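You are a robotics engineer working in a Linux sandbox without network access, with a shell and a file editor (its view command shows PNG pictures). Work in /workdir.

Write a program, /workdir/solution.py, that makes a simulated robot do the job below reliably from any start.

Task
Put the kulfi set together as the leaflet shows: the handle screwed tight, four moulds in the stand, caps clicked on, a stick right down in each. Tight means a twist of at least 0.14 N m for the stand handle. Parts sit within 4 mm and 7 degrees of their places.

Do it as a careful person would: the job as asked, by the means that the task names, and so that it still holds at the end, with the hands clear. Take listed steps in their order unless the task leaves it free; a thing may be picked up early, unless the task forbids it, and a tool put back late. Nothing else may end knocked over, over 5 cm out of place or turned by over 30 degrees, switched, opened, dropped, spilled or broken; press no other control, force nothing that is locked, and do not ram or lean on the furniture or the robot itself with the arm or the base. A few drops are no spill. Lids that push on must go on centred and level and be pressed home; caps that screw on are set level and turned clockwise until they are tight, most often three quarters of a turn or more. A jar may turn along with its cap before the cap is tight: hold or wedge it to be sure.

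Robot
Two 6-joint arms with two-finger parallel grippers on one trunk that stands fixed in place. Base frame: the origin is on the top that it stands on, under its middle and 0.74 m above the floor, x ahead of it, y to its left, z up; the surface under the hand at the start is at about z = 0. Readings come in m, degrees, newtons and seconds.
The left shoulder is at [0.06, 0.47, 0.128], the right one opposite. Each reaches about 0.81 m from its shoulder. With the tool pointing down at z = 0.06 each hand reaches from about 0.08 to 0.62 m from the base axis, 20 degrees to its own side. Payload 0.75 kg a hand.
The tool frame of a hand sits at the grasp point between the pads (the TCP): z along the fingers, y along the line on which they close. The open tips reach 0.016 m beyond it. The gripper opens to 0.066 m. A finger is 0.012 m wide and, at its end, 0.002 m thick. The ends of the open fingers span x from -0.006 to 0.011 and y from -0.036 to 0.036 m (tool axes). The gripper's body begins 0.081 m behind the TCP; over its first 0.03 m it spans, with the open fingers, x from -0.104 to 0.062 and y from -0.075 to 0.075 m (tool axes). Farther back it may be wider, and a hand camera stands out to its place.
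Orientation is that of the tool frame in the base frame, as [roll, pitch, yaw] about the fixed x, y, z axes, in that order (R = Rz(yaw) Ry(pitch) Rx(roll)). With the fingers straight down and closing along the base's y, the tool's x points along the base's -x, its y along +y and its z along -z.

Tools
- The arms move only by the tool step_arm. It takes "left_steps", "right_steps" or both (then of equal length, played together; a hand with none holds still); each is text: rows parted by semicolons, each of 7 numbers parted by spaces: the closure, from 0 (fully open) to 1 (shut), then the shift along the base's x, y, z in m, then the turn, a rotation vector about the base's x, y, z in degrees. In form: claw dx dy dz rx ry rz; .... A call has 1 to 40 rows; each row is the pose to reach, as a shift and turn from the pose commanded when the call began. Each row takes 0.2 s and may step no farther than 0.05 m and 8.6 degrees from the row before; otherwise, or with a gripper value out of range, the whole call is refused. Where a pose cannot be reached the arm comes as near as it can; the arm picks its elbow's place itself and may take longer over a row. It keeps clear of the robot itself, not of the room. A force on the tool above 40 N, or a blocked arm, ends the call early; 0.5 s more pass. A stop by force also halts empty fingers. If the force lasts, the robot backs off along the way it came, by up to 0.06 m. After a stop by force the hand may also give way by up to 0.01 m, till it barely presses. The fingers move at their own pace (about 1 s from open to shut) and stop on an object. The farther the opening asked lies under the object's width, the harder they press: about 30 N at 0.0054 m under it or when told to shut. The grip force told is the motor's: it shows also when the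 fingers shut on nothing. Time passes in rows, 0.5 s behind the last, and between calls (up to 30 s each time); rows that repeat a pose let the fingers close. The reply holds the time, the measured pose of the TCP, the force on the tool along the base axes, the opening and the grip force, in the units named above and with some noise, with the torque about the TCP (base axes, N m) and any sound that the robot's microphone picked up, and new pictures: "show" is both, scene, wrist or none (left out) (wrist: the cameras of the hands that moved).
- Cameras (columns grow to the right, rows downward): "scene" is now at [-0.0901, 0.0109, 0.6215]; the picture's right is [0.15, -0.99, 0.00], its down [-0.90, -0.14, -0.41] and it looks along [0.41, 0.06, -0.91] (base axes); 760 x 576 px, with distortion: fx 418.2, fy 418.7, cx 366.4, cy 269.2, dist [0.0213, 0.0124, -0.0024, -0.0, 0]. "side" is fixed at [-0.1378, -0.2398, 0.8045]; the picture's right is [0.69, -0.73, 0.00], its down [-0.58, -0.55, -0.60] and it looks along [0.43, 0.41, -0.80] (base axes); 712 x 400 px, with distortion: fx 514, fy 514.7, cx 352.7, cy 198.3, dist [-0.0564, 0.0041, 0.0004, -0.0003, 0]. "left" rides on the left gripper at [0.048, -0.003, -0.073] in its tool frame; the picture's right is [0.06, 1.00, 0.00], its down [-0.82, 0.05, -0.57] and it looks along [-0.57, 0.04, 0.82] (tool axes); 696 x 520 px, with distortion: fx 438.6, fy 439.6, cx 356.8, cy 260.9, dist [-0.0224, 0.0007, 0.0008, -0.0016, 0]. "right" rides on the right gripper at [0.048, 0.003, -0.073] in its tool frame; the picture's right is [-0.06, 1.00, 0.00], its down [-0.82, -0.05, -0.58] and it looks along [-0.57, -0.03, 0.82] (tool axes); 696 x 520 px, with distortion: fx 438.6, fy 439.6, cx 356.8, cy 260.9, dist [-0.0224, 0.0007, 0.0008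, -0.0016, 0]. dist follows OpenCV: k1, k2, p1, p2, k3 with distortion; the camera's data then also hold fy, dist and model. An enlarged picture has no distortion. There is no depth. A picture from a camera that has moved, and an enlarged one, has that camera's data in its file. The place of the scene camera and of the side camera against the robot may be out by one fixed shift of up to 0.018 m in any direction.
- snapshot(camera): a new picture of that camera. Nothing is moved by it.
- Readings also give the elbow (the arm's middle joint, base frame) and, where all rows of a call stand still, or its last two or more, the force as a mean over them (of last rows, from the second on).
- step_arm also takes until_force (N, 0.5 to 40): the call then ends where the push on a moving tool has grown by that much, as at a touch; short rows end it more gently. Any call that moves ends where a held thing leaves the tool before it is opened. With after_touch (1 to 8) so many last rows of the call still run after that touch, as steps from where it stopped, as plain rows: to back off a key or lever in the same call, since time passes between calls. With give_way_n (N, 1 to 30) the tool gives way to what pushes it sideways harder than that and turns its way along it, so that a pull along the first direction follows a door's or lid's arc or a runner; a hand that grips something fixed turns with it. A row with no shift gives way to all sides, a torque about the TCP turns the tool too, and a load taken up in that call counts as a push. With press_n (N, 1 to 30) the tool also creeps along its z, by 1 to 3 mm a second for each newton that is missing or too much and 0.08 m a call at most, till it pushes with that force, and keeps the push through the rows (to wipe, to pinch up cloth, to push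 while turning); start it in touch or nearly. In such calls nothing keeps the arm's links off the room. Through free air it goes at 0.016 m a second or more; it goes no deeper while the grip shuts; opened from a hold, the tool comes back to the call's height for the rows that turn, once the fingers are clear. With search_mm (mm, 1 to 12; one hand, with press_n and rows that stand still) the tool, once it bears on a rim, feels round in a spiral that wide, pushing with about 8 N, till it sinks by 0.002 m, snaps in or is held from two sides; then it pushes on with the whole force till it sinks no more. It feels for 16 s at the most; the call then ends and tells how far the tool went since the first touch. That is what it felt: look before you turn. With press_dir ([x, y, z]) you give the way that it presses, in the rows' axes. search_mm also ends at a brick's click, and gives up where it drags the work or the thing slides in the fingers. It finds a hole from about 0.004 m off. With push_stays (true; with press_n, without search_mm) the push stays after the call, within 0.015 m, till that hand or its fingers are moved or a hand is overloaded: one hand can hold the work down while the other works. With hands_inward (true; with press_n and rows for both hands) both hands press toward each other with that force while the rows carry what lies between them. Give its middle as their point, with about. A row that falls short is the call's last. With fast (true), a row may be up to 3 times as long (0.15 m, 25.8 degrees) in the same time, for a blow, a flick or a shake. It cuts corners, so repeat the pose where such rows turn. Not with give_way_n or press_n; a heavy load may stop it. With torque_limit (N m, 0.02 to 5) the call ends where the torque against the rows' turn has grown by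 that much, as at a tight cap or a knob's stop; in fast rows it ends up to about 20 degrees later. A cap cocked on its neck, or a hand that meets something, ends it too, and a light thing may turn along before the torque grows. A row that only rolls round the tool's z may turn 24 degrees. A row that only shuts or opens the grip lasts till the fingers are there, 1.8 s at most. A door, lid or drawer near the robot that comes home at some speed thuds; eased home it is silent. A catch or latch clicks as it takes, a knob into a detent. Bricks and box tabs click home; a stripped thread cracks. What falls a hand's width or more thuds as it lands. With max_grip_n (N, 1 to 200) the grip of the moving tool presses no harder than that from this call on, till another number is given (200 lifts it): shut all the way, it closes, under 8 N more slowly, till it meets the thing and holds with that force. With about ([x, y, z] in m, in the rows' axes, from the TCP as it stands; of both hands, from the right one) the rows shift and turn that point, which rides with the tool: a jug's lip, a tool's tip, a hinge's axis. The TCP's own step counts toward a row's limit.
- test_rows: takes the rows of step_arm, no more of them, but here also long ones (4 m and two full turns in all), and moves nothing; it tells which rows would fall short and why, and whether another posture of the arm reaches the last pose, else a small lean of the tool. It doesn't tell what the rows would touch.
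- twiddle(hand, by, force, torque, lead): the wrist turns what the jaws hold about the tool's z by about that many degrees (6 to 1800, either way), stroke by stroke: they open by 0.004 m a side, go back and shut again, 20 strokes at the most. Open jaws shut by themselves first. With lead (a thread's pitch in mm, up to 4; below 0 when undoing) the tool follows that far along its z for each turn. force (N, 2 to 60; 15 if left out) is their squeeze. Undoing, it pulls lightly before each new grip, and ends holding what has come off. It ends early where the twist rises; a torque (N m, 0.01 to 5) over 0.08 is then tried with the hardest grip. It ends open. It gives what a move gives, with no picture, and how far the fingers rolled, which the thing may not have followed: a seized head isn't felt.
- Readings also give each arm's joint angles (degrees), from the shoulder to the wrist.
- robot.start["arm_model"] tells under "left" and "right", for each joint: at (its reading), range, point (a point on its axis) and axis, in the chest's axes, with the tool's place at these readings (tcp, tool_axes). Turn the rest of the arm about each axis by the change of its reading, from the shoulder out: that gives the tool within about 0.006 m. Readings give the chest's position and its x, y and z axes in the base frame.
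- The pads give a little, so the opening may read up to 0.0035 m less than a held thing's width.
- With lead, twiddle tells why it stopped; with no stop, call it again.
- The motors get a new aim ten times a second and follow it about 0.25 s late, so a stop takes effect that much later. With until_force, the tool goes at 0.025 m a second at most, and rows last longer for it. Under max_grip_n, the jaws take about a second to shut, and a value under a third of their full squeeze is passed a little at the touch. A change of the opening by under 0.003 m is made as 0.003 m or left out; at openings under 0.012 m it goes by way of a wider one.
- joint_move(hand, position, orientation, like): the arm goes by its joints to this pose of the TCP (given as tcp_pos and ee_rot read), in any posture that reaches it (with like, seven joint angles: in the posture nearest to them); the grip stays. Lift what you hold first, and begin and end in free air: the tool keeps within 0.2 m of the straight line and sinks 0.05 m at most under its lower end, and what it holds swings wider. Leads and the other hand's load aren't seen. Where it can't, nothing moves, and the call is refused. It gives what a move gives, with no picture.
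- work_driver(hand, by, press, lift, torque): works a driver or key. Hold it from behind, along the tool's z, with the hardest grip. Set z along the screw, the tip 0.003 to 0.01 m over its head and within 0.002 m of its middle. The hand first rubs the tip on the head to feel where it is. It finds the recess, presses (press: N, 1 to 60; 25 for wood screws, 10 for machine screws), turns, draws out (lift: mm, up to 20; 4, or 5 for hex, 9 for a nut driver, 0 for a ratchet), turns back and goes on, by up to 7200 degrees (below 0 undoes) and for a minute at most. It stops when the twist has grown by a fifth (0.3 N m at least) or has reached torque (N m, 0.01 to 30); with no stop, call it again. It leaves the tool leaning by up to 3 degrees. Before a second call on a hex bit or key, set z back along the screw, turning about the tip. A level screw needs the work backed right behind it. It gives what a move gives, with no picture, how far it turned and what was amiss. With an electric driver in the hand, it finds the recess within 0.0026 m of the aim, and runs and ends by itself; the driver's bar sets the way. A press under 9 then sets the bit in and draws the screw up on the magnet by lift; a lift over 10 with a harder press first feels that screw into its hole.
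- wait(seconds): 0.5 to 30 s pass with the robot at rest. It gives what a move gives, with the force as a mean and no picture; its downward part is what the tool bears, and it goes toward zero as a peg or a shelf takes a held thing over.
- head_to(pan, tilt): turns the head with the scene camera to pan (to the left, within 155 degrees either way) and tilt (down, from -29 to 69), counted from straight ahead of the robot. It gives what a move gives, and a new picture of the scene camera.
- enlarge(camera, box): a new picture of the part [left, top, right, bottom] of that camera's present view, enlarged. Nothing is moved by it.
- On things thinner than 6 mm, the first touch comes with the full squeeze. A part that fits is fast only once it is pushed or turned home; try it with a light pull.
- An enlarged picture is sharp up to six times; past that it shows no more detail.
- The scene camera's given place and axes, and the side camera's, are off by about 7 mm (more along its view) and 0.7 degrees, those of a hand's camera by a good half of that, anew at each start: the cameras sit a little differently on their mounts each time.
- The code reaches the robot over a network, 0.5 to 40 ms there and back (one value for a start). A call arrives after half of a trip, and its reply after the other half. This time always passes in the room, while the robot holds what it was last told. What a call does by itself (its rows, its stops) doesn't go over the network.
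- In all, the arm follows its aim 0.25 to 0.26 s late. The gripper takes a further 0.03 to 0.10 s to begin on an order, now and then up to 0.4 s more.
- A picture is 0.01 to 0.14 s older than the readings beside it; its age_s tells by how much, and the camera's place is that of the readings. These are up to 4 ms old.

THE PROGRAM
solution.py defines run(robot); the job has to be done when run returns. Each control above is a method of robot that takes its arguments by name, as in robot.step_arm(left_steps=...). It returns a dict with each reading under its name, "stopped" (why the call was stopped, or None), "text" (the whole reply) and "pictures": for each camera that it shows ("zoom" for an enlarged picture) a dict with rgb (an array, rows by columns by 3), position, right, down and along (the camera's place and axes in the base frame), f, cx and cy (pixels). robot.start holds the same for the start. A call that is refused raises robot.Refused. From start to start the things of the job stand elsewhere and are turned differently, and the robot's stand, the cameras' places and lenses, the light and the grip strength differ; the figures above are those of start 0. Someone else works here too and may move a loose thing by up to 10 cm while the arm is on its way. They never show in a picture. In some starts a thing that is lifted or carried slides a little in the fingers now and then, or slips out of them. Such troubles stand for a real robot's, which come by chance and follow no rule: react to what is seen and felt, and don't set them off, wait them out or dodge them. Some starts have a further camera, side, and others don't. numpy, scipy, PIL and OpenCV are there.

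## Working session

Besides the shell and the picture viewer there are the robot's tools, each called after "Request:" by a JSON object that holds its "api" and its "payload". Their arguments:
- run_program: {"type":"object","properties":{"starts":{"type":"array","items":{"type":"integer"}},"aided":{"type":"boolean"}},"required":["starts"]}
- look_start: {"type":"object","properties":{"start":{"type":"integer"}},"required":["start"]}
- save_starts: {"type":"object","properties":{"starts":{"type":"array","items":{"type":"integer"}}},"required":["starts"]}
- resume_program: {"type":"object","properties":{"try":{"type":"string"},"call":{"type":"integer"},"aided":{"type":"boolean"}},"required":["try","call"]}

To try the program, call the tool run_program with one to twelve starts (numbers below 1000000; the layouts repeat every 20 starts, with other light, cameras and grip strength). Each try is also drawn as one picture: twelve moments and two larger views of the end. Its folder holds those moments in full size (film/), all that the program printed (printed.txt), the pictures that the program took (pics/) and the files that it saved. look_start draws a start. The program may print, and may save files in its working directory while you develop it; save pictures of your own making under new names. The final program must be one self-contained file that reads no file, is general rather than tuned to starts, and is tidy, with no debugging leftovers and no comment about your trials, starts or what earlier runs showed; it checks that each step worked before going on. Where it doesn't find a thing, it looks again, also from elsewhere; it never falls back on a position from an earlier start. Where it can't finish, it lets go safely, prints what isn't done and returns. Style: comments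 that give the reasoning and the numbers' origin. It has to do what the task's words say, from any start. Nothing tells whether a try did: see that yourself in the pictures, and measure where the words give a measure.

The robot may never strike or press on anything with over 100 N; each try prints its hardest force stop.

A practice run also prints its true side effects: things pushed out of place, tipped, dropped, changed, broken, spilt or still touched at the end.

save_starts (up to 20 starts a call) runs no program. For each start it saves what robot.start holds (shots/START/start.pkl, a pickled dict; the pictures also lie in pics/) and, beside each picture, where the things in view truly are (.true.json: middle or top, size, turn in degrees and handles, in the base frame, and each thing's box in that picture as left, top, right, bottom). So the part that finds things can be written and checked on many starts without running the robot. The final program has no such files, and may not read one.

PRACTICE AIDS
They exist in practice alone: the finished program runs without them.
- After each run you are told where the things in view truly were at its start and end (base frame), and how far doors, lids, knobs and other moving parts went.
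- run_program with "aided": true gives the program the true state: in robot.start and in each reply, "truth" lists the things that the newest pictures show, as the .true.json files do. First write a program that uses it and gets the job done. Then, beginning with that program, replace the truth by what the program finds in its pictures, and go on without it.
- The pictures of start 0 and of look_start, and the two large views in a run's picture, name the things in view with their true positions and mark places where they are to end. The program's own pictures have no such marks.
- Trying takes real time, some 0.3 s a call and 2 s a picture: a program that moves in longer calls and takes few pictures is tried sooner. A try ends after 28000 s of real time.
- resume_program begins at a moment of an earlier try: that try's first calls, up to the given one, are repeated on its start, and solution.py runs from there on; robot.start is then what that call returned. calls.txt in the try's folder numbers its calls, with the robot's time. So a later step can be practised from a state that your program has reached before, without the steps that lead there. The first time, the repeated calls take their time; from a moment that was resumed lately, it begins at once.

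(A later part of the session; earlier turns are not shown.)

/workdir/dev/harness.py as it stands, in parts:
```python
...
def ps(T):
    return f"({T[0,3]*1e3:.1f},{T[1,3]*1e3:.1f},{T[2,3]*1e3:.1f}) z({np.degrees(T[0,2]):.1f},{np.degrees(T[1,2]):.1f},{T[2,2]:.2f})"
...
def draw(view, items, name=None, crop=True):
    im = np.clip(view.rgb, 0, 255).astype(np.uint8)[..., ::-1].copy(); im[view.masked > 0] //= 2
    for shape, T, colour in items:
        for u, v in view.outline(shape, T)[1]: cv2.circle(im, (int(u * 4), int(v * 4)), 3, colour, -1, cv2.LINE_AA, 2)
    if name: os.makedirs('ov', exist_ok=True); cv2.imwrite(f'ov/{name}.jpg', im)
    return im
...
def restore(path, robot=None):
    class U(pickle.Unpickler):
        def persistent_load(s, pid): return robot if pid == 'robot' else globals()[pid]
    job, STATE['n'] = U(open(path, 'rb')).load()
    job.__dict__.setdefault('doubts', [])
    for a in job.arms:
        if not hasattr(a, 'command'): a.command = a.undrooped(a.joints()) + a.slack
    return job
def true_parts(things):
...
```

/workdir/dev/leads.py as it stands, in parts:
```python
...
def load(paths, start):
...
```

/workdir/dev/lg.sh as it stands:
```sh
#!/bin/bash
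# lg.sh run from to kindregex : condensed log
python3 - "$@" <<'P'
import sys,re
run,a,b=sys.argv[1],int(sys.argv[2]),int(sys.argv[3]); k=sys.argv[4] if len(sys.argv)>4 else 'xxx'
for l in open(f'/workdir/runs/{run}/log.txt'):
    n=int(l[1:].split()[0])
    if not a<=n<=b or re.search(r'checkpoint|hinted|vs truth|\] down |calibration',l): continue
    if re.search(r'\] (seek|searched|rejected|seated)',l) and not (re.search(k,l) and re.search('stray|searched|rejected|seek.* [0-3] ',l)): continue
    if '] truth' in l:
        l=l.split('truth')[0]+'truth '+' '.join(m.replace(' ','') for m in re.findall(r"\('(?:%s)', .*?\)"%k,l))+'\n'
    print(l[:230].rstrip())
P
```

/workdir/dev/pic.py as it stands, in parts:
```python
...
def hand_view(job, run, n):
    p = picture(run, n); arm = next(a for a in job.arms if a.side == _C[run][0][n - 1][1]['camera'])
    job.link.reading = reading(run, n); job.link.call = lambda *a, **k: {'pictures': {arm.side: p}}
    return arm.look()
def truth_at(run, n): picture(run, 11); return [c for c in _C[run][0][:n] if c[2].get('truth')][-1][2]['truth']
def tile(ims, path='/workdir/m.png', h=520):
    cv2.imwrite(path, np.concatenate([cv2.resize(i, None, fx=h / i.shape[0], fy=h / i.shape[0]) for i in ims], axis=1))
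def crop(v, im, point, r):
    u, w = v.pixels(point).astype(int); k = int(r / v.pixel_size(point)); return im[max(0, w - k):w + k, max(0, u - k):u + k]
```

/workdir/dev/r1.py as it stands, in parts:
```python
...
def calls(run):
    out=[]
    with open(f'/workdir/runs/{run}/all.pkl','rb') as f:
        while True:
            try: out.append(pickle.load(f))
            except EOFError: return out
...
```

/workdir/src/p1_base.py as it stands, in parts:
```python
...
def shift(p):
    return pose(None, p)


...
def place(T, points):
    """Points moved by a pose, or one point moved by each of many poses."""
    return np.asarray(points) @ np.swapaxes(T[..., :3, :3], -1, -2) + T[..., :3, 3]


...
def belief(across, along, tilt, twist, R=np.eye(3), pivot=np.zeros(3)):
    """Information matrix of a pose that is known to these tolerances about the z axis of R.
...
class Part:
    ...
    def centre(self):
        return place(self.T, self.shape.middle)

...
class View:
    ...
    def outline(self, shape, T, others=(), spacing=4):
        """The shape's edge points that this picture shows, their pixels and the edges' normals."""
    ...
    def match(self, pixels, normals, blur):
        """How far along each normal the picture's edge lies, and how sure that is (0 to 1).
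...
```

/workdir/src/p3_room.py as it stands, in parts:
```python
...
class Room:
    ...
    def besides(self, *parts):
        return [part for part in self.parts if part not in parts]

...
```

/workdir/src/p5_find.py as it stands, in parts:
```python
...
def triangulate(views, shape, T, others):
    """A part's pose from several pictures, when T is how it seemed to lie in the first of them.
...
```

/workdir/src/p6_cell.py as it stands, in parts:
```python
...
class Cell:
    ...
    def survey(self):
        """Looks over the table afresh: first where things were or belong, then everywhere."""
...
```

```bash
cd /workdir && grep -E 'mould|vs truth' runs/025_start132/log.txt | sed -n '1,42p' | grep -v 'mould tray (' | grep -v 'hinted mould tray' | cut -c1-420; python3 - <<'P'
import cv2, numpy as np,glob
fs=sorted(glob.glob('/workdir/runs/025_start132/pano*.png'),key=lambda f:int(f.split('pano')[-1][:-4]))
print(fs[:5])
a=cv2.imread(fs[1])
cv2.imwrite('/workdir/m.png',a[200:950,0:1500])
P
```

```text
[11 13s] searched mould tray 0.78/195 (372.2,332.8,-3.1) z(0.6,1.5,1.00) 0.78/195 (372.2,332.7,-3.0) z(0.6,1.5,1.00) 0.77/199 (368.9,332.6,-2.5) z(-0.7,1.6,1.00) 0.76/201 (364.8,331.5,-0.5) z(-1.7,2.1,1.00) 0.52/207 (324.8,331.7,-0.9) z(-1.3,2.2,1.00) 0.39/194 (360.2,306.2,0.4) z(0.2,0.2,1.00)
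[11 13s] hinted mould 0.80/72 (263.1,291.2,29.1) z(57.3,0.8,-0.02) 0.59/74 (260.0,363.9,30.1) z(57.2,-3.7,-0.01) 0.80/64 (389.6,291.9,29.3) z(57.3,0.5,0.00) 0.61/67 (386.0,365.7,31.2) z(57.1,-4.5,-0.02) 0.37/89 (396.8,167.9,4.6) z(0.1,0.8,1.00) 0.49/101 (320.6,161.3,4.4) z(0.1,-1.8,1.00) 0.64/102 (328.8,93.6,5.3) z(1.9,-0.4,1.00) 0.36/91 (400.6,96.3,4.1) z(1.4,0.0,1.00)
[11 13s] seek mould (263.1,291.2,29.1) z(57.3,0.8,-0.02) None 
[11 13s] seek mould (389.6,291.9,29.3) z(57.3,0.5,0.00) None 
[11 13s] searched mould 0.88/72 (263.1,291.2,29.1) z(57.3,0.8,-0.02) 0.88/64 (389.6,291.9,29.3) z(57.3,0.5,0.00) 0.72/102 (328.8,93.6,5.3) z(1.9,-0.4,1.00) 0.74/61 (397.8,378.8,16.0) z(57.1,-1.7,0.07) 0.60/102 (352.2,387.9,17.0) z(-54.7,-16.5,0.08) 0.60/90 (480.4,389.8,16.5) z(-54.4,-17.2,0.09)
[11 13s] seek mould (328.8,93.6,5.3) z(1.9,-0.4,1.00) 2 
[11 13s] seek mould (397.8,378.8,16.0) z(57.1,-1.7,0.07) None stray
[66 132s] searched mould tray 0.79/196 (369.1,334.4,-0.2) z(0.6,0.9,1.00) 0.78/196 (369.5,335.1,-1.2) z(0.3,0.8,1.00) 0.74/196 (369.1,335.2,-1.8) z(0.0,1.3,1.00) 0.74/197 (362.2,333.9,0.6) z(-1.3,1.8,1.00) 0.42/194 (368.8,393.6,0.2) z(0.9,1.1,1.00) 0.39/192 (360.1,308.9,0.1) z(0.8,-0.9,1.00)
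[66 132s] hinted mould 0.81/73 (261.0,295.1,29.5) z(57.3,-0.5,-0.00) 0.78/71 (261.9,375.4,29.0) z(57.3,-0.6,0.00) 0.81/65 (388.8,294.0,29.3) z(57.3,-0.7,0.01) 0.64/67 (386.5,369.7,31.5) z(56.9,-6.5,-0.02) 0.37/90 (393.1,168.1,4.7) z(0.7,0.8,1.00) 0.47/99 (316.9,162.4,4.4) z(0.3,-2.2,1.00) 0.63/100 (324.4,94.1,5.2) z(1.7,-0.5,1.00) 0.37/91 (396.5,96.0,3.9) z(1.6,0.6,1.00)
[66 132s] seek mould (261.0,295.1,29.5) z(57.3,-0.5,-0.00) None 
[66 132s] seek mould (388.8,294.0,29.3) z(57.3,-0.7,0.01) None 
[66 132s] seek mould (261.9,375.4,29.0) z(57.3,-0.6,0.00) None 
[66 132s] searched mould 0.89/73 (261.0,295.1,29.5) z(57.3,-0.5,-0.00) 0.86/71 (261.9,375.4,29.0) z(57.3,-0.6,0.00) 0.89/65 (388.8,294.0,29.3) z(57.3,-0.7,0.01) 0.72/67 (386.5,369.7,31.5) z(56.9,-6.5,-0.02) 0.71/100 (324.4,94.1,5.2) z(1.7,-0.5,1.00) 0.78/58 (398.5,381.5,16.7) z(57.1,-2.5,0.07)
[66 132s] seek mould (324.4,94.1,5.2) z(1.7,-0.5,1.00) 2 
[67 132s] vs truth stand[7, -1, -1] mould[10, 0, -1] stick[8, -3, -1] mould[9, 0, -1] stick[8, -3, -2] mould[9, -81, 0] stick[3, -1, -1] mould[9, -1, 0] stick[9, -4, -1] cap[5, -1, 0] cap[4, -1, 0] cap[5, -2, 0] cap[4, -2, 0] handle[4, -2, 0] {'leaflet': 1, 'cap tray': 1, 'mould tray': 1, 'stand': 1, 'handle': 1, 'mould': 4, 'cap': 4, 'stick': 4}
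[82 179s] truth [('stand', [353, 133, 32], 0, -87.0), ('mould', [296, 375, 30], 90, -90.0), ('stick', [265, -180, 72], 0, -90.0), ('mould', [296, 295, 30], 90, -90.0), ('stick', [309, -182, 72], 1, -90.0), ('mould', [424, 375, 30], 90, -90.0), ('stick', [353, -180, 72], 2, -90.0), ('mould', [424, 295, 30], 90, -90.0), ('stick', [400, -180, 72], 0, -90.0), ('cap', [267, -45, 15], 0, -90.0), ('cap', [329, -100, 15], 0,
[91 188s] seated mould 2 0.66 [-1.5  0.4  0.7]mm [ 0.9  2.4 -0.2]deg
[91 188s] hinted mould 0.81/73 (260.9,295.0,29.7) z(57.3,-0.5,-0.00) 0.78/71 (261.8,375.3,29.1) z(57.3,-0.6,0.00) 0.81/65 (388.6,293.9,29.5) z(57.3,-0.7,0.01) 0.61/67 (386.5,369.9,31.6) z(56.9,-6.6,-0.02) 0.39/90 (393.9,168.6,4.2) z(0.8,0.1,1.00) 0.51/98 (317.2,162.4,4.1) z(-0.1,-2.4,1.00) 0.30/81 (403.0,95.2,2.9) z(-0.6,0.6,1.00) 0.81/73 (261.1,295.2,29.2) z(57.3,-0.5,-0.00) 0.81/64 (389.0,294.2,28.9) z(57.3,-0.8,0.
[91 188s] seek mould (261.1,295.2,29.2) z(57.3,-0.5,-0.00) None 
[91 188s] seek mould (388.6,293.9,29.5) z(57.3,-0.7,0.01) None 
[91 188s] seek mould (261.8,375.3,29.1) z(57.3,-0.6,0.00) None 
[92 188s] vs truth stand[7, -1, -1] mould[10, 0, -1] stick[8, -3, -1] mould[9, 0, -1] stick[5, -1, -1] mould[9, -82, 0] stick[3, -1, -1] mould[9, -2, 0] stick[9, -4, -1] cap[5, -1, 0] cap[4, -1, 0] cap[5, -2, 0] cap[4, -2, 0] handle[5, 0, 0] {'leaflet': 1, 'cap tray': 1, 'mould tray': 1, 'stand': 1, 'handle': 1, 'mould': 4, 'cap': 4, 'stick': 4}
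[99 208s] truth [('stand', [353, 133, 32], 0, -87.0), ('mould', [296, 375, 30], 90, -90.0), ('stick', [265, -180, 72], 0, -90.0), ('mould', [296, 295, 30], 90, -90.0), ('stick', [309, -182, 72], 1, -90.0), ('mould', [424, 375, 30], 90, -90.0), ('stick', [353, -180, 72], 2, -90.0), ('mould', [424, 295, 30], 90, -90.0), ('stick', [400, -180, 72], 0, -90.0), ('cap', [267, -45, 15], 0, -90.0), ('cap', [329, -100, 15], 0,
[232 409s] seated mould 2 0.45 [-1.1 -0.8 -0.3]mm [-0.8  0.9 -0.5]deg
[232 409s] hinted mould 0.81/73 (260.9,294.9,29.8) z(57.3,-0.4,-0.01) 0.78/72 (261.8,375.3,29.1) z(57.3,-0.6,0.00) 0.81/65 (388.6,293.9,29.5) z(57.3,-0.7,0.01) 0.56/68 (387.4,372.5,31.7) z(56.7,-7.7,-0.03) 0.59/101 (317.2,101.6,5.4) z(2.9,-0.4,1.00) 0.35/89 (385.5,93.7,5.9) z(2.0,0.5,1.00) 0.44/61 (396.2,168.3,4.1) z(0.5,0.4,1.00) 0.51/100 (324.7,172.7,5.6) z(2.2,1.8,1.00) 0.81/73 (261.2,295.2,29.2) z(57.3,-0.5,-0.00
[232 409s] seek mould (260.9,294.9,29.8) z(57.3,-0.4,-0.01) None 
[232 409s] seek mould (261.8,375.3,29.1) z(57.3,-0.6,0.00) None 
[232 409s] seek mould (388.6,293.9,29.5) z(57.3,-0.7,0.01) None 
[232 409s] searched mould 0.89/73 (260.9,294.9,29.8) z(57.3,-0.4,-0.01) 0.86/72 (261.8,375.3,29.1) z(57.3,-0.6,0.00) 0.89/65 (388.6,293.9,29.5) z(57.3,-0.7,0.01) 0.89/73 (261.2,295.2,29.2) z(57.3,-0.5,-0.00) 0.89/64 (389.0,294.2,29.0) z(57.3,-0.8,0.01) 0.86/71 (262.3,375.8,28.3) z(57.3,-0.7,0.00)
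[233 409s] vs truth stand[7, -1, -1] mould[10, 0, -1] stick[4, -1, -1] mould[9, 0, 0] stick[5, -1, -1] mould[9, -82, 0] stick[3, -1, -1] mould[9, -2, 0] stick[4, -2, -1] cap[5, -1, 0] cap[4, -1, 0] cap[5, -2, 0] cap[4, -2, 0] handle[7, -1, -1] {'leaflet': 1, 'cap tray': 1, 'mould tray': 1, 'stand': 1, 'handle': 1, 'mould': 3, 'cap': 4, 'stick': 4}
[233 409s] PLAN mould 2.6 (260.9,294.9,29.8) z(57.3,-0.4,-0.01) left 75 0
[236 423s] sight mould 0.78 [-0.9 -0.3 -0.2]mm [-0.  -0.2 -0.1]deg
[238 425s] sight mould 0.75 [-0.2  0.2 -0.5]mm [-0.  -0.4  0.1]deg
[241 429s] gripped mould 0.0376 [-0.7 -0.7 -0.6]mm [-0.2 -0.  -0.4]deg
['/workdir/runs/025_start132/pano11.png', '/workdir/runs/025_start132/pano66.png', '/workdir/runs/025_start132/pano91.png', '/workdir/runs/025_start132/pano232.png', '/workdir/runs/025_start132/pano328.png']
```

View /workdir/m.png

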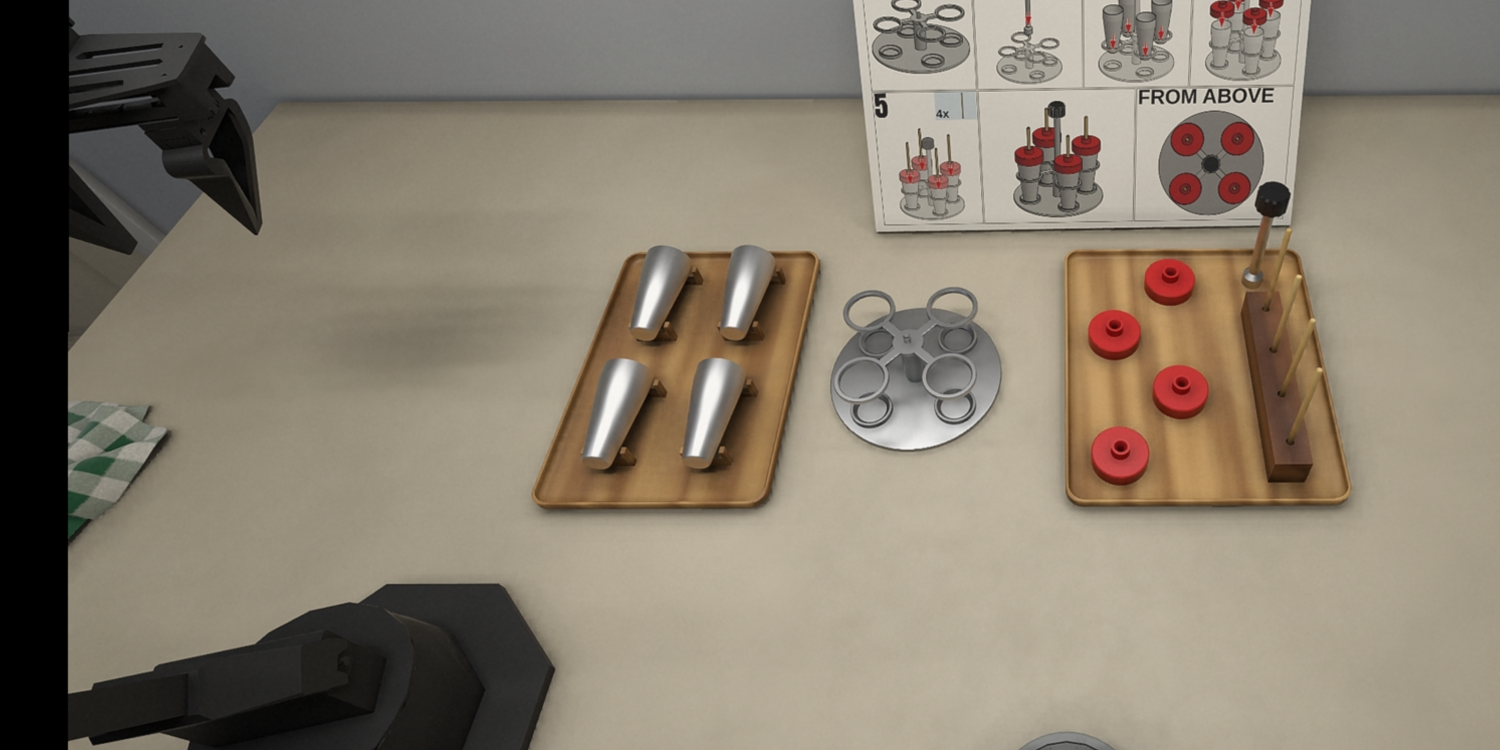

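```bash
cd /workdir && cat dev/s1.py dev/pic.py dev/s2.py dev/ed.py; ls runs | tr '\n' ' '; echo; ls runs/*/pano*.png | wc -l; du -sh runs; df -h /workdir | tail -1
```

```text
# redo the surveys that had strays, from their checkpoints
from pic import *
import harness
def cases():
    for f in sorted(glob.glob('/workdir/runs/02[3-9]_*/log.txt')):
        run = f.split('/')[-2]; L = open(f).read().split('\n'); flag = False; k = 0
        for l in L:
            if 'searched' in l and int(l[1:].split()[0]) > 70: flag = True
            if 'vs truth' in l and flag:
                flag = False; k += 1
                if k <= 4: yield run, int(l[1:].split()[0])
if __name__ == '__main__':
  todo = [(a.split(':')[0], int(a.split(':')[1])) for a in sys.argv[1:]] or list(cases())
  if len(sys.argv) > 1: harness.LOG = sys.stdout
  for run, n in todo:
    job = restore(f'/workdir/runs/{run}/ck_{n}.pkl'); truth = true_parts(pickle.load(open(f'/workdir/runs/{run}/truth{n}.pkl', 'rb')))
    room, view = job.room, job.overview; job.ghosts = []
    old = [p for p in room.parts if p.kind in SEATS and p.seat is None and not p.arm and (p.stray or not any(map(p.is_like, job.homes)))]
    room.parts = room.besides(*old); before = list(room.parts); t = time.time()
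    for kind in SEATS: job.seek(view, kind)
    def err(p): return min(([round(x * 1e3) for x in p.centre() - q.centre()] for q in truth if q.kind == p.kind), key=np.linalg.norm, default=None)
    print(run, n, f'{time.time() - t:.1f}s', 'old', [(p.kind, err(p)) for p in old], 'new', [(p.kind, err(p), round(p.T[2, 2], 2)) for p in room.besides(*before)], 'missing', sum(COUNTS.values()) - len(room.parts), flush=True)
from r1 import *
_C = {}
def picture(run, n):
    if run not in _C:
        C = calls(run); shots = [i + 1 for i, c in enumerate(C) if c[0] in ('snapshot', 'enlarge', 'head_to')]
        files = sorted((f for f in glob.glob(f'/workdir/runs/{run}/pics/*.png') if not os.path.basename(f).startswith('000')), key=lambda f: int(os.path.basename(f).split('_')[0]))
        assert len(files) == len(shots), (len(files), len(shots))
        _C[run] = C, dict(zip(shots, files))
    C, F = _C[run]; p = json.load(open(F[n][:-3] + 'json')); p['rgb'] = cv2.imread(F[n])[..., ::-1]; return p
def reading(run, n): picture(run, 11); return [c for c in _C[run][0][:n] if 'left_tcp_pos' in c[2]][-1][2]
def hand_view(job, run, n):
    p = picture(run, n); arm = next(a for a in job.arms if a.side == _C[run][0][n - 1][1]['camera'])
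    job.link.reading = reading(run, n); job.link.call = lambda *a, **k: {'pictures': {arm.side: p}}
    return arm.look()
def truth_at(run, n): picture(run, 11); return [c for c in _C[run][0][:n] if c[2].get('truth')][-1][2]['truth']
def tile(ims, path='/workdir/m.png', h=520):
    cv2.imwrite(path, np.concatenate([cv2.resize(i, None, fx=h / i.shape[0], fy=h / i.shape[0]) for i in ims], axis=1))
def crop(v, im, point, r):
    u, w = v.pixels(point).astype(int); k = int(r / v.pixel_size(point)); return im[max(0, w - k):w + k, max(0, u - k):u + k]
from pic import *
import harness
ims=[]
for a in sys.argv[1:]:
    run, n = a.split(':'); n = int(n)
    job = restore(f'/workdir/runs/{run}/ck_{n}.pkl'); T = pickle.load(open(f'/workdir/runs/{run}/truth{n}.pkl', 'rb')); truth = true_parts(T)
    room, view = job.room, job.overview; job.ghosts = []
    old = [p for p in room.parts if p.kind in SEATS and p.seat is None and not p.arm and (p.stray or not any(map(p.is_like, job.homes)))]
    room.parts = room.besides(*old); before = list(room.parts); kind = old[0].kind
    lost = max((q for q in truth if q.kind == kind), key=lambda q: min([np.linalg.norm(q.centre() - p.centre()) for p in room.all(kind)] + [1]))
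    harness.LOG = sys.stdout; job.seek(view, kind); print(lost.centre())
    im = draw(view, [(p.shape, p.T, (0, 255, 0)) for p in room.besides(*before)])
    cues = colour_cues(view, room.ground()); cue = np.any([cues[c] for c in COLOURS[kind]], axis=0)
    ch = np.dstack([view.changed * 255, cue * 255, 0 * cue]).astype(np.uint8)
    ims.append(np.concatenate([crop(view, x, lost.centre(), 0.13) for x in (im, ch)], axis=0))
tile(ims, h=900)
def sub(path, pairs):
    s = open(path).read()
    for a, b in pairs:
        assert s.count(a) == 1, (path, s.count(a), a)
        s = s.replace(a, b)
    open(path, 'w').write(s)
002_start0 003_start0 004_start0 005_start33 005_start48 005_start8 006_start0 007_start0 007_start9 008_start0 009_start0 010_start0 011_start0 012_start0 013_start0 014_start0 015_start0 016_start0 017_start0 018_start1 018_start11 018_start13 018_start16 018_start17 018_start18 018_start2 018_start8 019_start0 019_start2 020_start0 021_start0 022_start101 022_start103 022_start104 022_start105 022_start107 022_start111 022_start113 022_start118 023_start120 023_start121 023_start122 023_start123 023_start124 023_start125 023_start126 023_start127 023_start128 023_start129 023_start130 023_start131 024_start212 024_start214 024_start215 024_start216 024_start217 024_start219 025_start132 025_start133 025_start134 025_start135 025_start136 025_start137 025_start138 025_start139 025_start145 025_start147 
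301
22G	runs
/dev/vda        252G   24G   59G  29% /
```

```bash
cd /workdir && cp -r src src_v4 && cat > dev/s5.py <<'E'
# chain of all surveys of a run, redone offline with the present code
from pic import *
import harness
def surveys(run): return sorted(int(f.split('truth')[-1][:-4]) for f in glob.glob(f'/workdir/runs/{run}/truth*.pkl') if os.path.exists(f.replace('truth', 'ck_')))
runs = [r for a in sys.argv[1:] if a != '-v' for r in sorted(os.path.basename(p) for p in glob.glob('/workdir/runs/' + a.split(':')[0]))]
upto = max([int(a.split(':')[1]) for a in sys.argv[1:] if ':' in a] + [0]) or 10 ** 9
if '-v' in sys.argv: harness.LOG = sys.stdout
for run in runs:
    state = None, []; out = []
    for n in surveys(run)[:9]:
        if n > upto: break
        try: job = restore(f'/workdir/runs/{run}/ck_{n}.pkl')
        except Exception as e: out.append(f'{n}:{e!r}'); break
        truth = true_parts(pickle.load(open(f'/workdir/runs/{run}/truth{n}.pkl', 'rb'))); room = job.room
        view = job.overview; view.changed = None; job.head_view = lambda *a: view
        job.earlier, job.homes = state; job.ghosts, job.doubts = [], []
        def err(p): return min(([round(x * 1e3) for x in p.centre() - q.centre()] for q in truth if q.kind == p.kind), key=np.linalg.norm, default=[99])
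        room.parts = [p for p in room.parts if p.arm or p.kind == 'stand' or (p.seat is not None and np.linalg.norm(err(p)) < 20)]
        if not job.homes: room.parts = [room.stand]
        try: job.survey()
        except Trouble as t: out.append(f'{n}:{t}'); continue
        state = job.earlier, job.homes
        bad = [(p.kind, err(p), 'stray' if p.stray else p.seat) for p in room.parts if p.kind in SEATS and not p.arm and (p.stray or np.linalg.norm(err(p)) > 14)]
        missing = {k: c - len(room.all(k)) for k, c in COUNTS.items() if c != len(room.all(k))}
        out.append(f'{n}' + (f'{bad}'.replace(' ', '') if bad else '') + (f' MISSING{missing}' if missing else ''))
    print(run, ' '.join(out), flush=True)
E
cd dev && (time python s5.py '025_*' > /tmp/o1.txt 2>&1 &  time python s5.py '023_*' '022_*' > /tmp/o2.txt 2>&1; wait); cut -c1-700 /tmp/o1.txt /tmp/o2.txt
```

```text
025_start132 67[('mould',[30,-201,19],2)] 92[('handle',[5,0,0],'stray')] MISSING{'mould': 1} 233 MISSING{'mould': 1} 329[('mould',[231,-308,-32],'stray')] 360[('mould',[151,-290,-10],'stray')] 377[('mould',[235,-307,-14],'stray')] 438[('mould',[231,-308,-32],'stray')] 468 MISSING{'mould': 1} 485 MISSING{'mould': 1}
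025_start133 67 226 273[('mould',[4,5,-6],'stray')] 305[('mould',[4,5,-5],'stray')] 384[('mould',[6,2,-1],'stray')] 472 627 749
025_start134 68 227 350 395[('cap',[1,1,-1],'stray')] 428[('cap',[2,1,-1],'stray'),('cap',[2,0,-2],'stray')] 465[('cap',[2,0,-1],'stray'),('cap',[2,0,-2],'stray')] 623 750
025_start135 67 227 379 395[('cap',[2,-1,0],'stray')] 564 590 675 726[('stick',[2,-1,1],'stray')] 771
025_start136 69 93 119[('handle',[-9,3,0],'stray')] 151[('handle',[-9,2,0],'stray')] 295 408 590 711
025_start137 68 88 108 278 329 353[('mould',[32,-17,-7],'stray')] 370[('mould',[32,-17,-7],'stray')] 393[('mould',[32,-17,-7],'stray')] 431 MISSING{'mould': 1}
025_start138 67 239 363 388[('cap',[2,1,1],'stray')] 496[('cap',[2,2,1],'stray')] 529[('cap',[2,2,0],'stray')] 639 765
025_start139 67 229 360 520 548[('stick',[-10,4,1],'stray')] 581[('stick',[12,1,-4],'stray'),('stick',[4,19,17],'stray')] 646[('stick',[-1,-1,17],'stray'),('stick',[-14,4,39],'stray'),('stick',[0,-21,39],'stray')] 731[('stick',[-1,-2,17],'stray'),('stick',[-15,4,39],'stray')] 769[('cap',[14,-14,0],2),('stick',[-1,-3,18],'stray'),('stick',[-14,3,39],'stray'),('stick',[42,-58,22],'stray')]
025_start145 68 230 253 301 328[('mould',[-3,2,0],'stray')] 395 411[('cap',[2,2,0],'stray')] 573 702
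025_start147 67 238 375 540 632[('stick',[-4,2,1],'stray')] 662[('stick',[-4,2,1],'stray')] 694[('stick',[-4,2,0],'stray'),('stick',[-17,3,38],'stray')] 781
023_start120 67 112[('handle',[-3,0,0],'stray')] 142[('handle',[-1,-2,0],'stray')] 307 436 584[('cap',[-2,1,1],'stray')] 632 755
023_start121 68 235 258 307 365 520 645
023_start122 67 211 345 406 467[('cap',[1,0,0],'stray')] 562 687
023_start123 67 233 341 499 523 551[('stick',[4,1,0],'stray')] 664[('stick',[3,1,0],'stray')] 693[('stick',[3,1,1],'stray')] 722[('stick',[2,1,1],'stray')]
023_start124 67 224 351 540 662
023_start125 67 236 286 310[('mould',[0,2,-2],'stray')] 398 545 672
023_start126 67 228 356 380 445 561 684
023_start127 67 227 328[('mould',[-13,1,18],'stray')] 343[('mould',[-13,1,18],'stray')] 361[('mould',[-12,1,17],'stray')] 402
023_start128 67 91[('handle',[-6,-5,-9],'stray')] 106 119 178 191 247 260 317
023_start129 67 234 257 392 536 655
023_start130 67 230 366 389 414[('cap',[-5,0,0],'stray')] 570 700
023_start131 67 220 371 528 552[('stick',[3,-1,-5],'stray')] 583[('stick',[4,-1,-6],'stray')] 607[('stick',[3,-1,-5],'stray')] 630[('stick',[4,-1,-5],'stray')] 652[('stick',[3,-1,-5],'stray')]
Traceback (most recent call last):
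  File "/workdir/dev/s5.py", line 15, in <module>
    view = job.overview; view.changed = None; job.head_view = lambda *a: view
           ^^^^^^^^^^^^
AttributeError: 'Job' object has no attribute 'overview'
real	4m46.557s
user	4m41.159s
sys	0m1.958s

real	4m48.962s
user	4m43.660s
sys	0m2.431s
```

```bash
cd /workdir && ls runs/025_start139/ov | grep -E '^07(4[0-9]|5[0-9])' | tr '\n' ' '; python3 - <<'P'
import cv2, numpy as np,glob
d='/workdir/runs/025_start139/pics/'
ims=[cv2.imread(d+f) for f in ('793_right.png','796_right.png','800_right.png','802_right.png','807_right.png')]
s=cv2.imread(d+'809_scene.png'); ims.append(cv2.resize(s,(696,520)))
cv2.imwrite('/workdir/m.png',np.vstack([np.hstack(ims[:3]),np.hstack(ims[3:])]))
P
```

```text
0750_260a_stick_77.jpg 0750_261a_stick_79.jpg 0752_262a_stick_77.jpg 0752_263a_stick_76.jpg 0757_264a_stick_67.jpg 0757_265a_stick_55.jpg 0757_266a_stick_69.jpg 0757_267a_stick_65.jpg 0757_268a_stick_59.jpg 0757_269a_stick_69.jpg 0757_270a_stick_67.jpg 0757_271a_stick_59.jpg 0757_272a_stick_68.jpg 0757_273a_stick_67.jpg 0757_274a_stick_59.jpg 0757_275a_stick_68.jpg 0757_276a_stick_66.jpg 0757_277a_stick_56.jpg 
```

View /workdir/m.png

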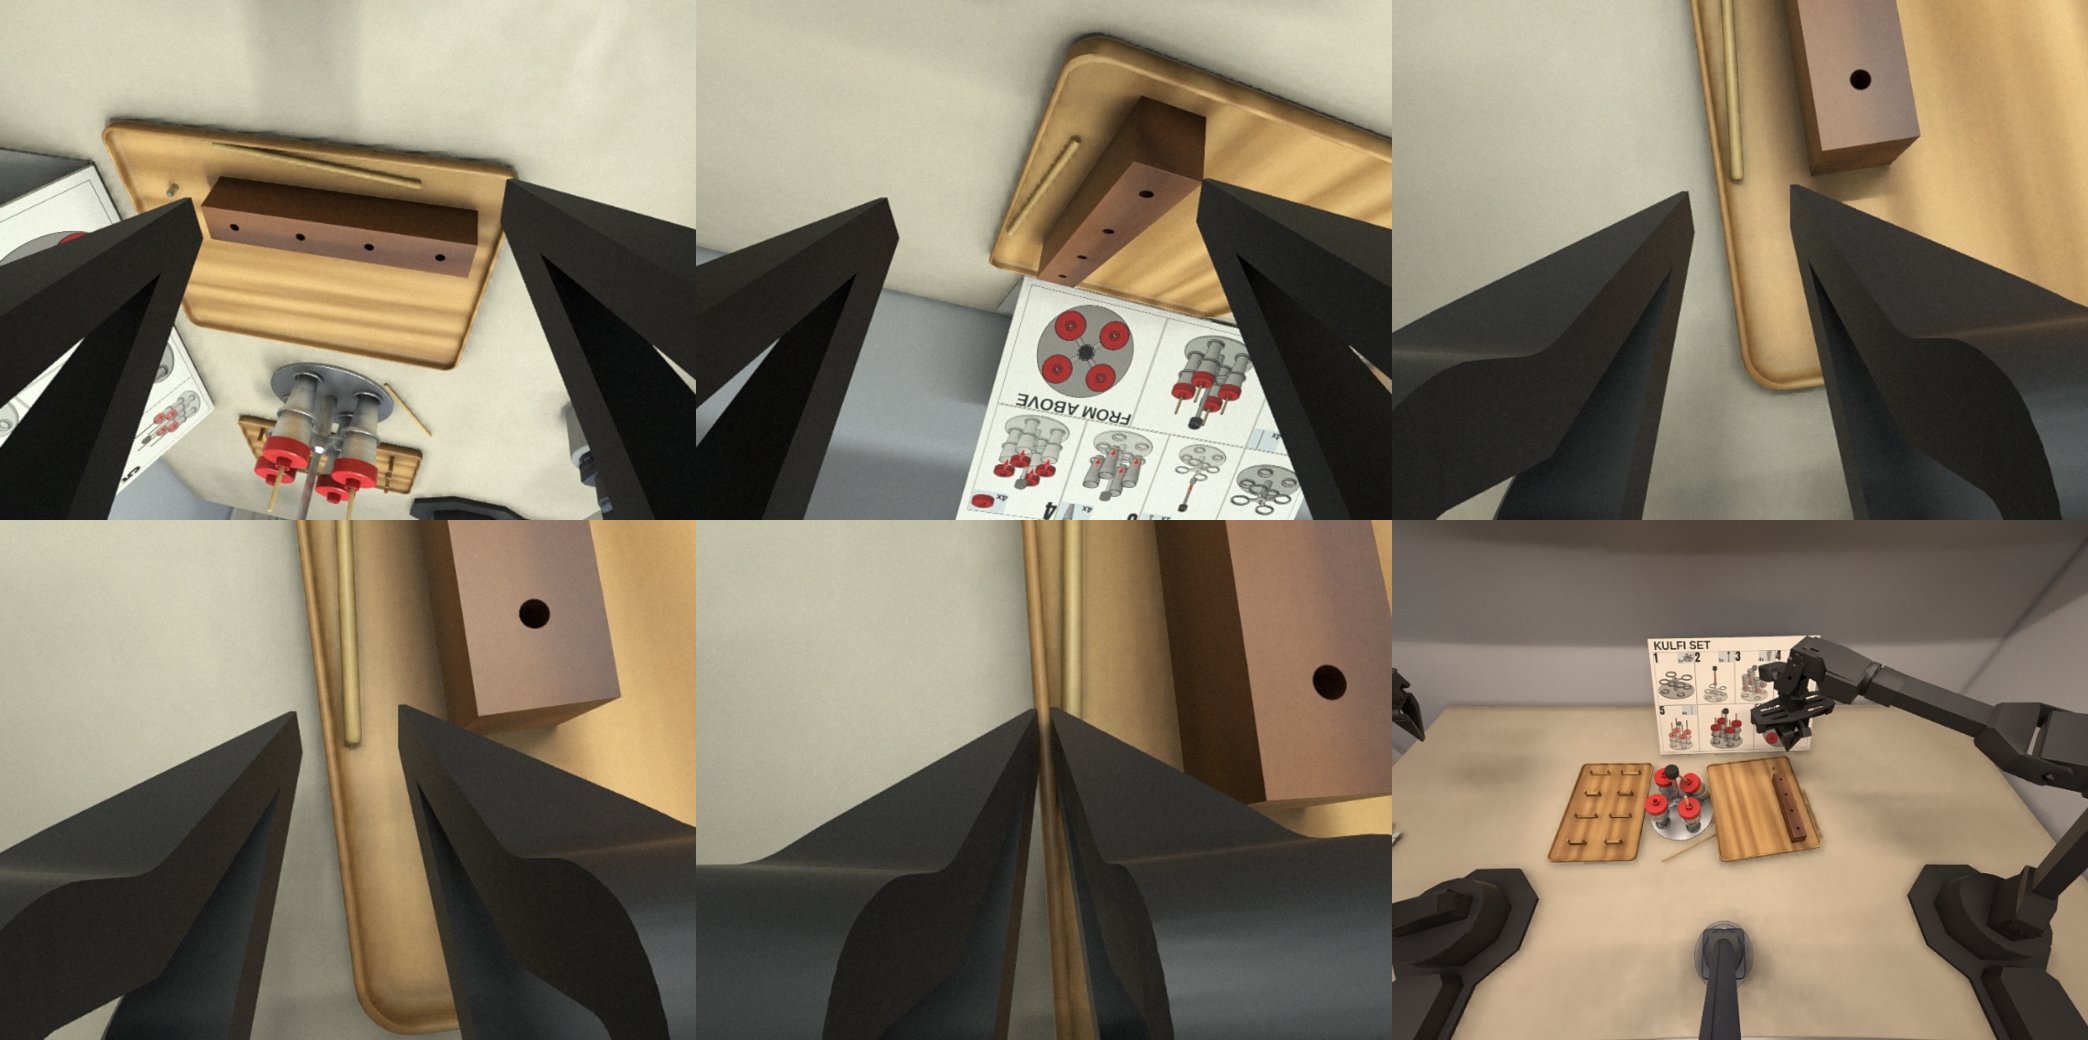

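```bash
cd /workdir/dev && cat > s6.py <<'E'
from pic import *
import harness
run, ck, n = sys.argv[1], int(sys.argv[2]), int(sys.argv[3])
job = restore(f'/workdir/runs/{run}/ck_{ck}.pkl'); room = job.room
part = next(p for p in room.parts if p.stray); C = calls(run)
shots = [i + 1 for i, c in enumerate(C[:n]) if c[0] == 'snapshot' and c[1]['camera'] != 'scene'][-2:]
views = [part.stray] + [hand_view(job, run, k) for k in shots]; others = room.besides(part)
T, share, count = triangulate(views, part.shape, part.T, others); print(share, count, ps(T), ps(part.T))
trays = [(p.shape, p.T, (0, 255, 255)) for p in room.parts if 'tray' in p.kind]
tile([crop(v, draw(v, [(part.shape, part.T, (255, 0, 0)), (part.shape, T, (0, 255, 0))] + trays), place(T, part.shape.middle), 0.09) for v in views], h=660)
E
python s6.py 025_start139 738 746
```

```text
0.6960103962361769 267 (375.4,-270.4,24.1) z(-56.7,4.8,-0.12) (344.3,-266.2,19.9) z(-56.7,6.2,-0.09)
```

View /workdir/m.png

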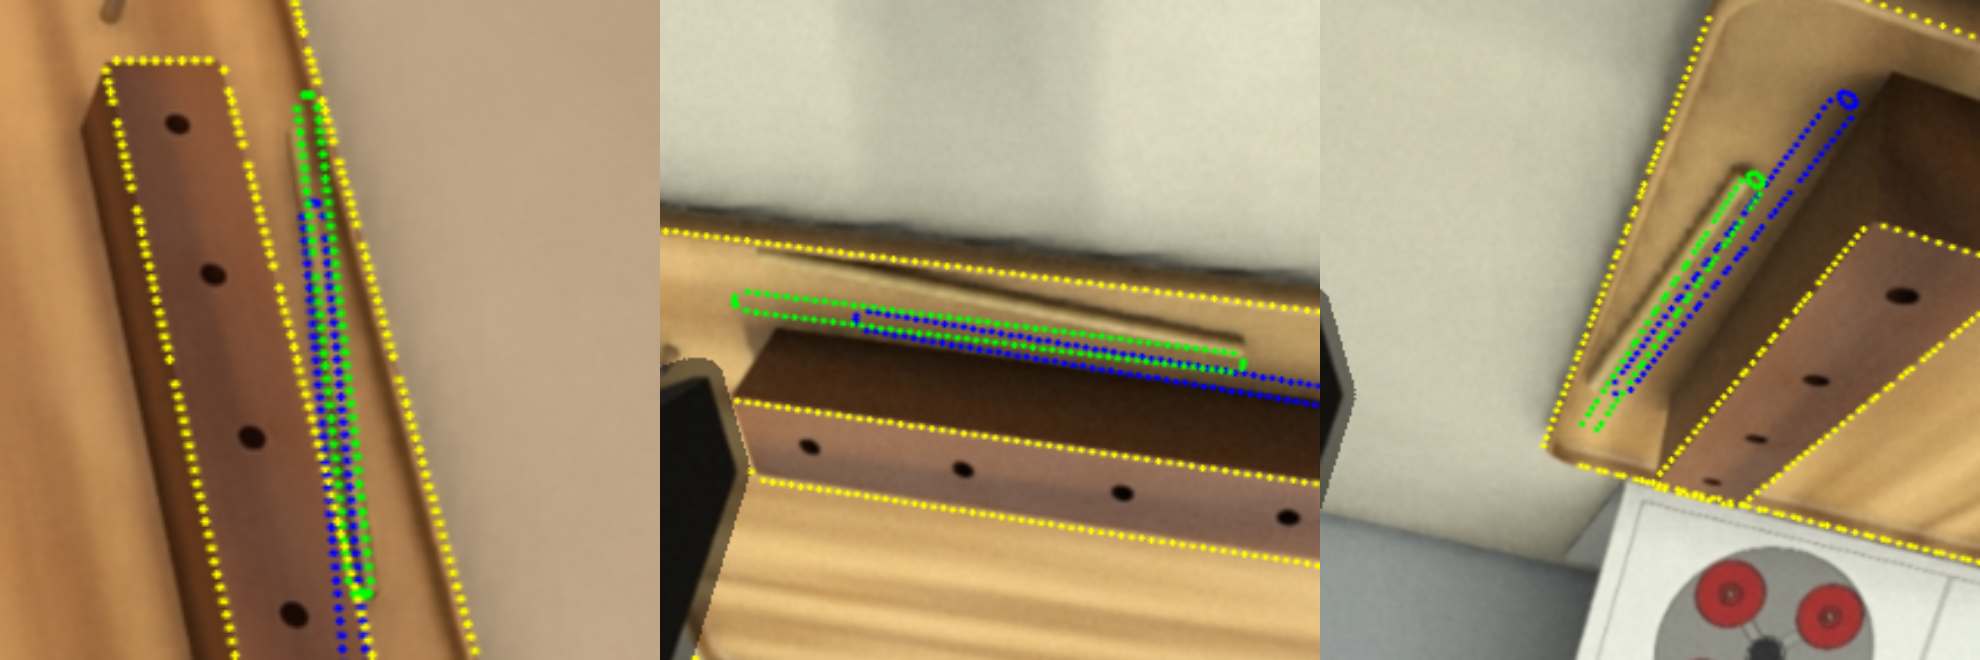

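```bash
cd /workdir/dev && cat >> s6.py <<'E'
truth = min((q for q in true_parts(truth_at(run, n + 1)) if q.kind == part.kind), key=lambda q: np.linalg.norm(q.centre() - place(T, part.shape.middle)))
U = truth.T; shape = part.shape
for U in (T, shift([0.005, 0, 0]) @ truth.T, shift([0.005, 0.002, 0]) @ truth.T, shift([0.005, -0.002, 0]) @ truth.T):
    F = fit(views, shape, U, belief(10 * MM, 10 * MM, 10 * DEG, 10 * DEG, pivot=U[:3, :3] @ shape.middle), others=others, blurs=(8, 6, 4, 3, 2, 1.5))
    per = []
    for v in views:
        _, px, nr = v.outline(shape, F.T, others); per.append((round(v.match(px, nr, 1.5)[1].mean(), 2), len(px)))
    print(round(F.share, 2), F.count, ps(F.T), per)
tile([crop(v, draw(v, [(part.shape, F.T, (0, 255, 0))]), place(T, part.shape.middle), 0.09) for v in views], h=660)
E
python s6.py 025_start139 738 746
```

```text
0.6960103962361769 267 (375.4,-270.4,24.1) z(-56.7,4.8,-0.12) (344.3,-266.2,19.9) z(-56.7,6.2,-0.09)
0.71 273 (377.1,-269.9,24.6) z(-56.5,3.6,-0.15) [(np.float64(0.8), 86), (np.float64(0.68), 111), (np.float64(0.66), 78)]
0.8 208 (377.1,-274.0,1.6) z(-57.0,5.5,0.03) [(np.float64(0.85), 83), (np.float64(0.77), 65), (np.float64(0.77), 60)]
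0.8 213 (377.3,-273.5,3.2) z(-57.1,5.2,0.02) [(np.float64(0.86), 83), (np.float64(0.77), 71), (np.float64(0.78), 61)]
0.8 200 (377.0,-274.5,0.5) z(-57.0,5.7,0.04) [(np.float64(0.85), 83), (np.float64(0.77), 61), (np.float64(0.76), 57)]
```

```bash
cd /workdir/dev && ./lg.sh 025_start137 340 362 'mould|stand' | cut -c1-260; sed -i 's/^truth = min/if len(sys.argv) > 4: sys.exit()\ntruth = min/' s6.py; python s6.py 025_start137 353 359 x
```

```text
[340 567s] DROP mould (412.8,99.9,177.2) z(-0.1,-0.0,1.00)
[342 570s] TROUBLE drill
[343 570s] truth ('stand',[360,94,32],0,-123.0) ('mould',[309,83,48],0,-100.0) ('mould',[349,143,48],0,162.0) ('mould',[409,105,51],24,150.0) ('mould',[424,245,30],90,-90.0)
[352 578s] searched mould 0.89/71 (382.1,242.5,29.4) z(57.3,-0.8,0.00) 0.89/71 (382.4,242.7,28.9) z(57.3,-0.9,0.01) 0.61/60 (558.6,70.0,10.5) z(-54.6,15.5,0.14) 0.62/56 (560.2,75.5,10.7) z(-55.5,12.0,0.13) 0.63/46 (466.9,87.7,8.5)
[352 578s] seek mould (466.9,87.7,8.5) z(-33.7,-0.0,0.81) None stray
[359 596s] examined mould 0.61 (466.9,87.7,8.5) z(-33.7,-0.0,0.81) (425.3,89.5,39.9) z(-21.7,4.0,0.92) [0.4086 0.0926 0.0806]
[360 596s] truth ('stand',[360,94,32],0,-123.0) ('mould',[309,83,48],0,-100.0) ('mould',[349,143,48],0,162.0) ('mould',[409,105,51],24,150.0) ('mould',[424,245,30],90,-90.0)
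[360 596s] TROUBLE what looked like a mould is none
[361 596s] truth ('stand',[360,94,32],0,-123.0) ('mould',[309,83,48],0,-100.0) ('mould',[349,143,48],0,162.0) ('mould',[409,105,51],24,150.0) ('mould',[424,245,30],90,-90.0)
0.615035333941201 325 (425.2,89.6,40.8) z(-21.8,4.1,0.92) (466.9,87.7,8.5) z(-33.7,-0.0,0.81)
```

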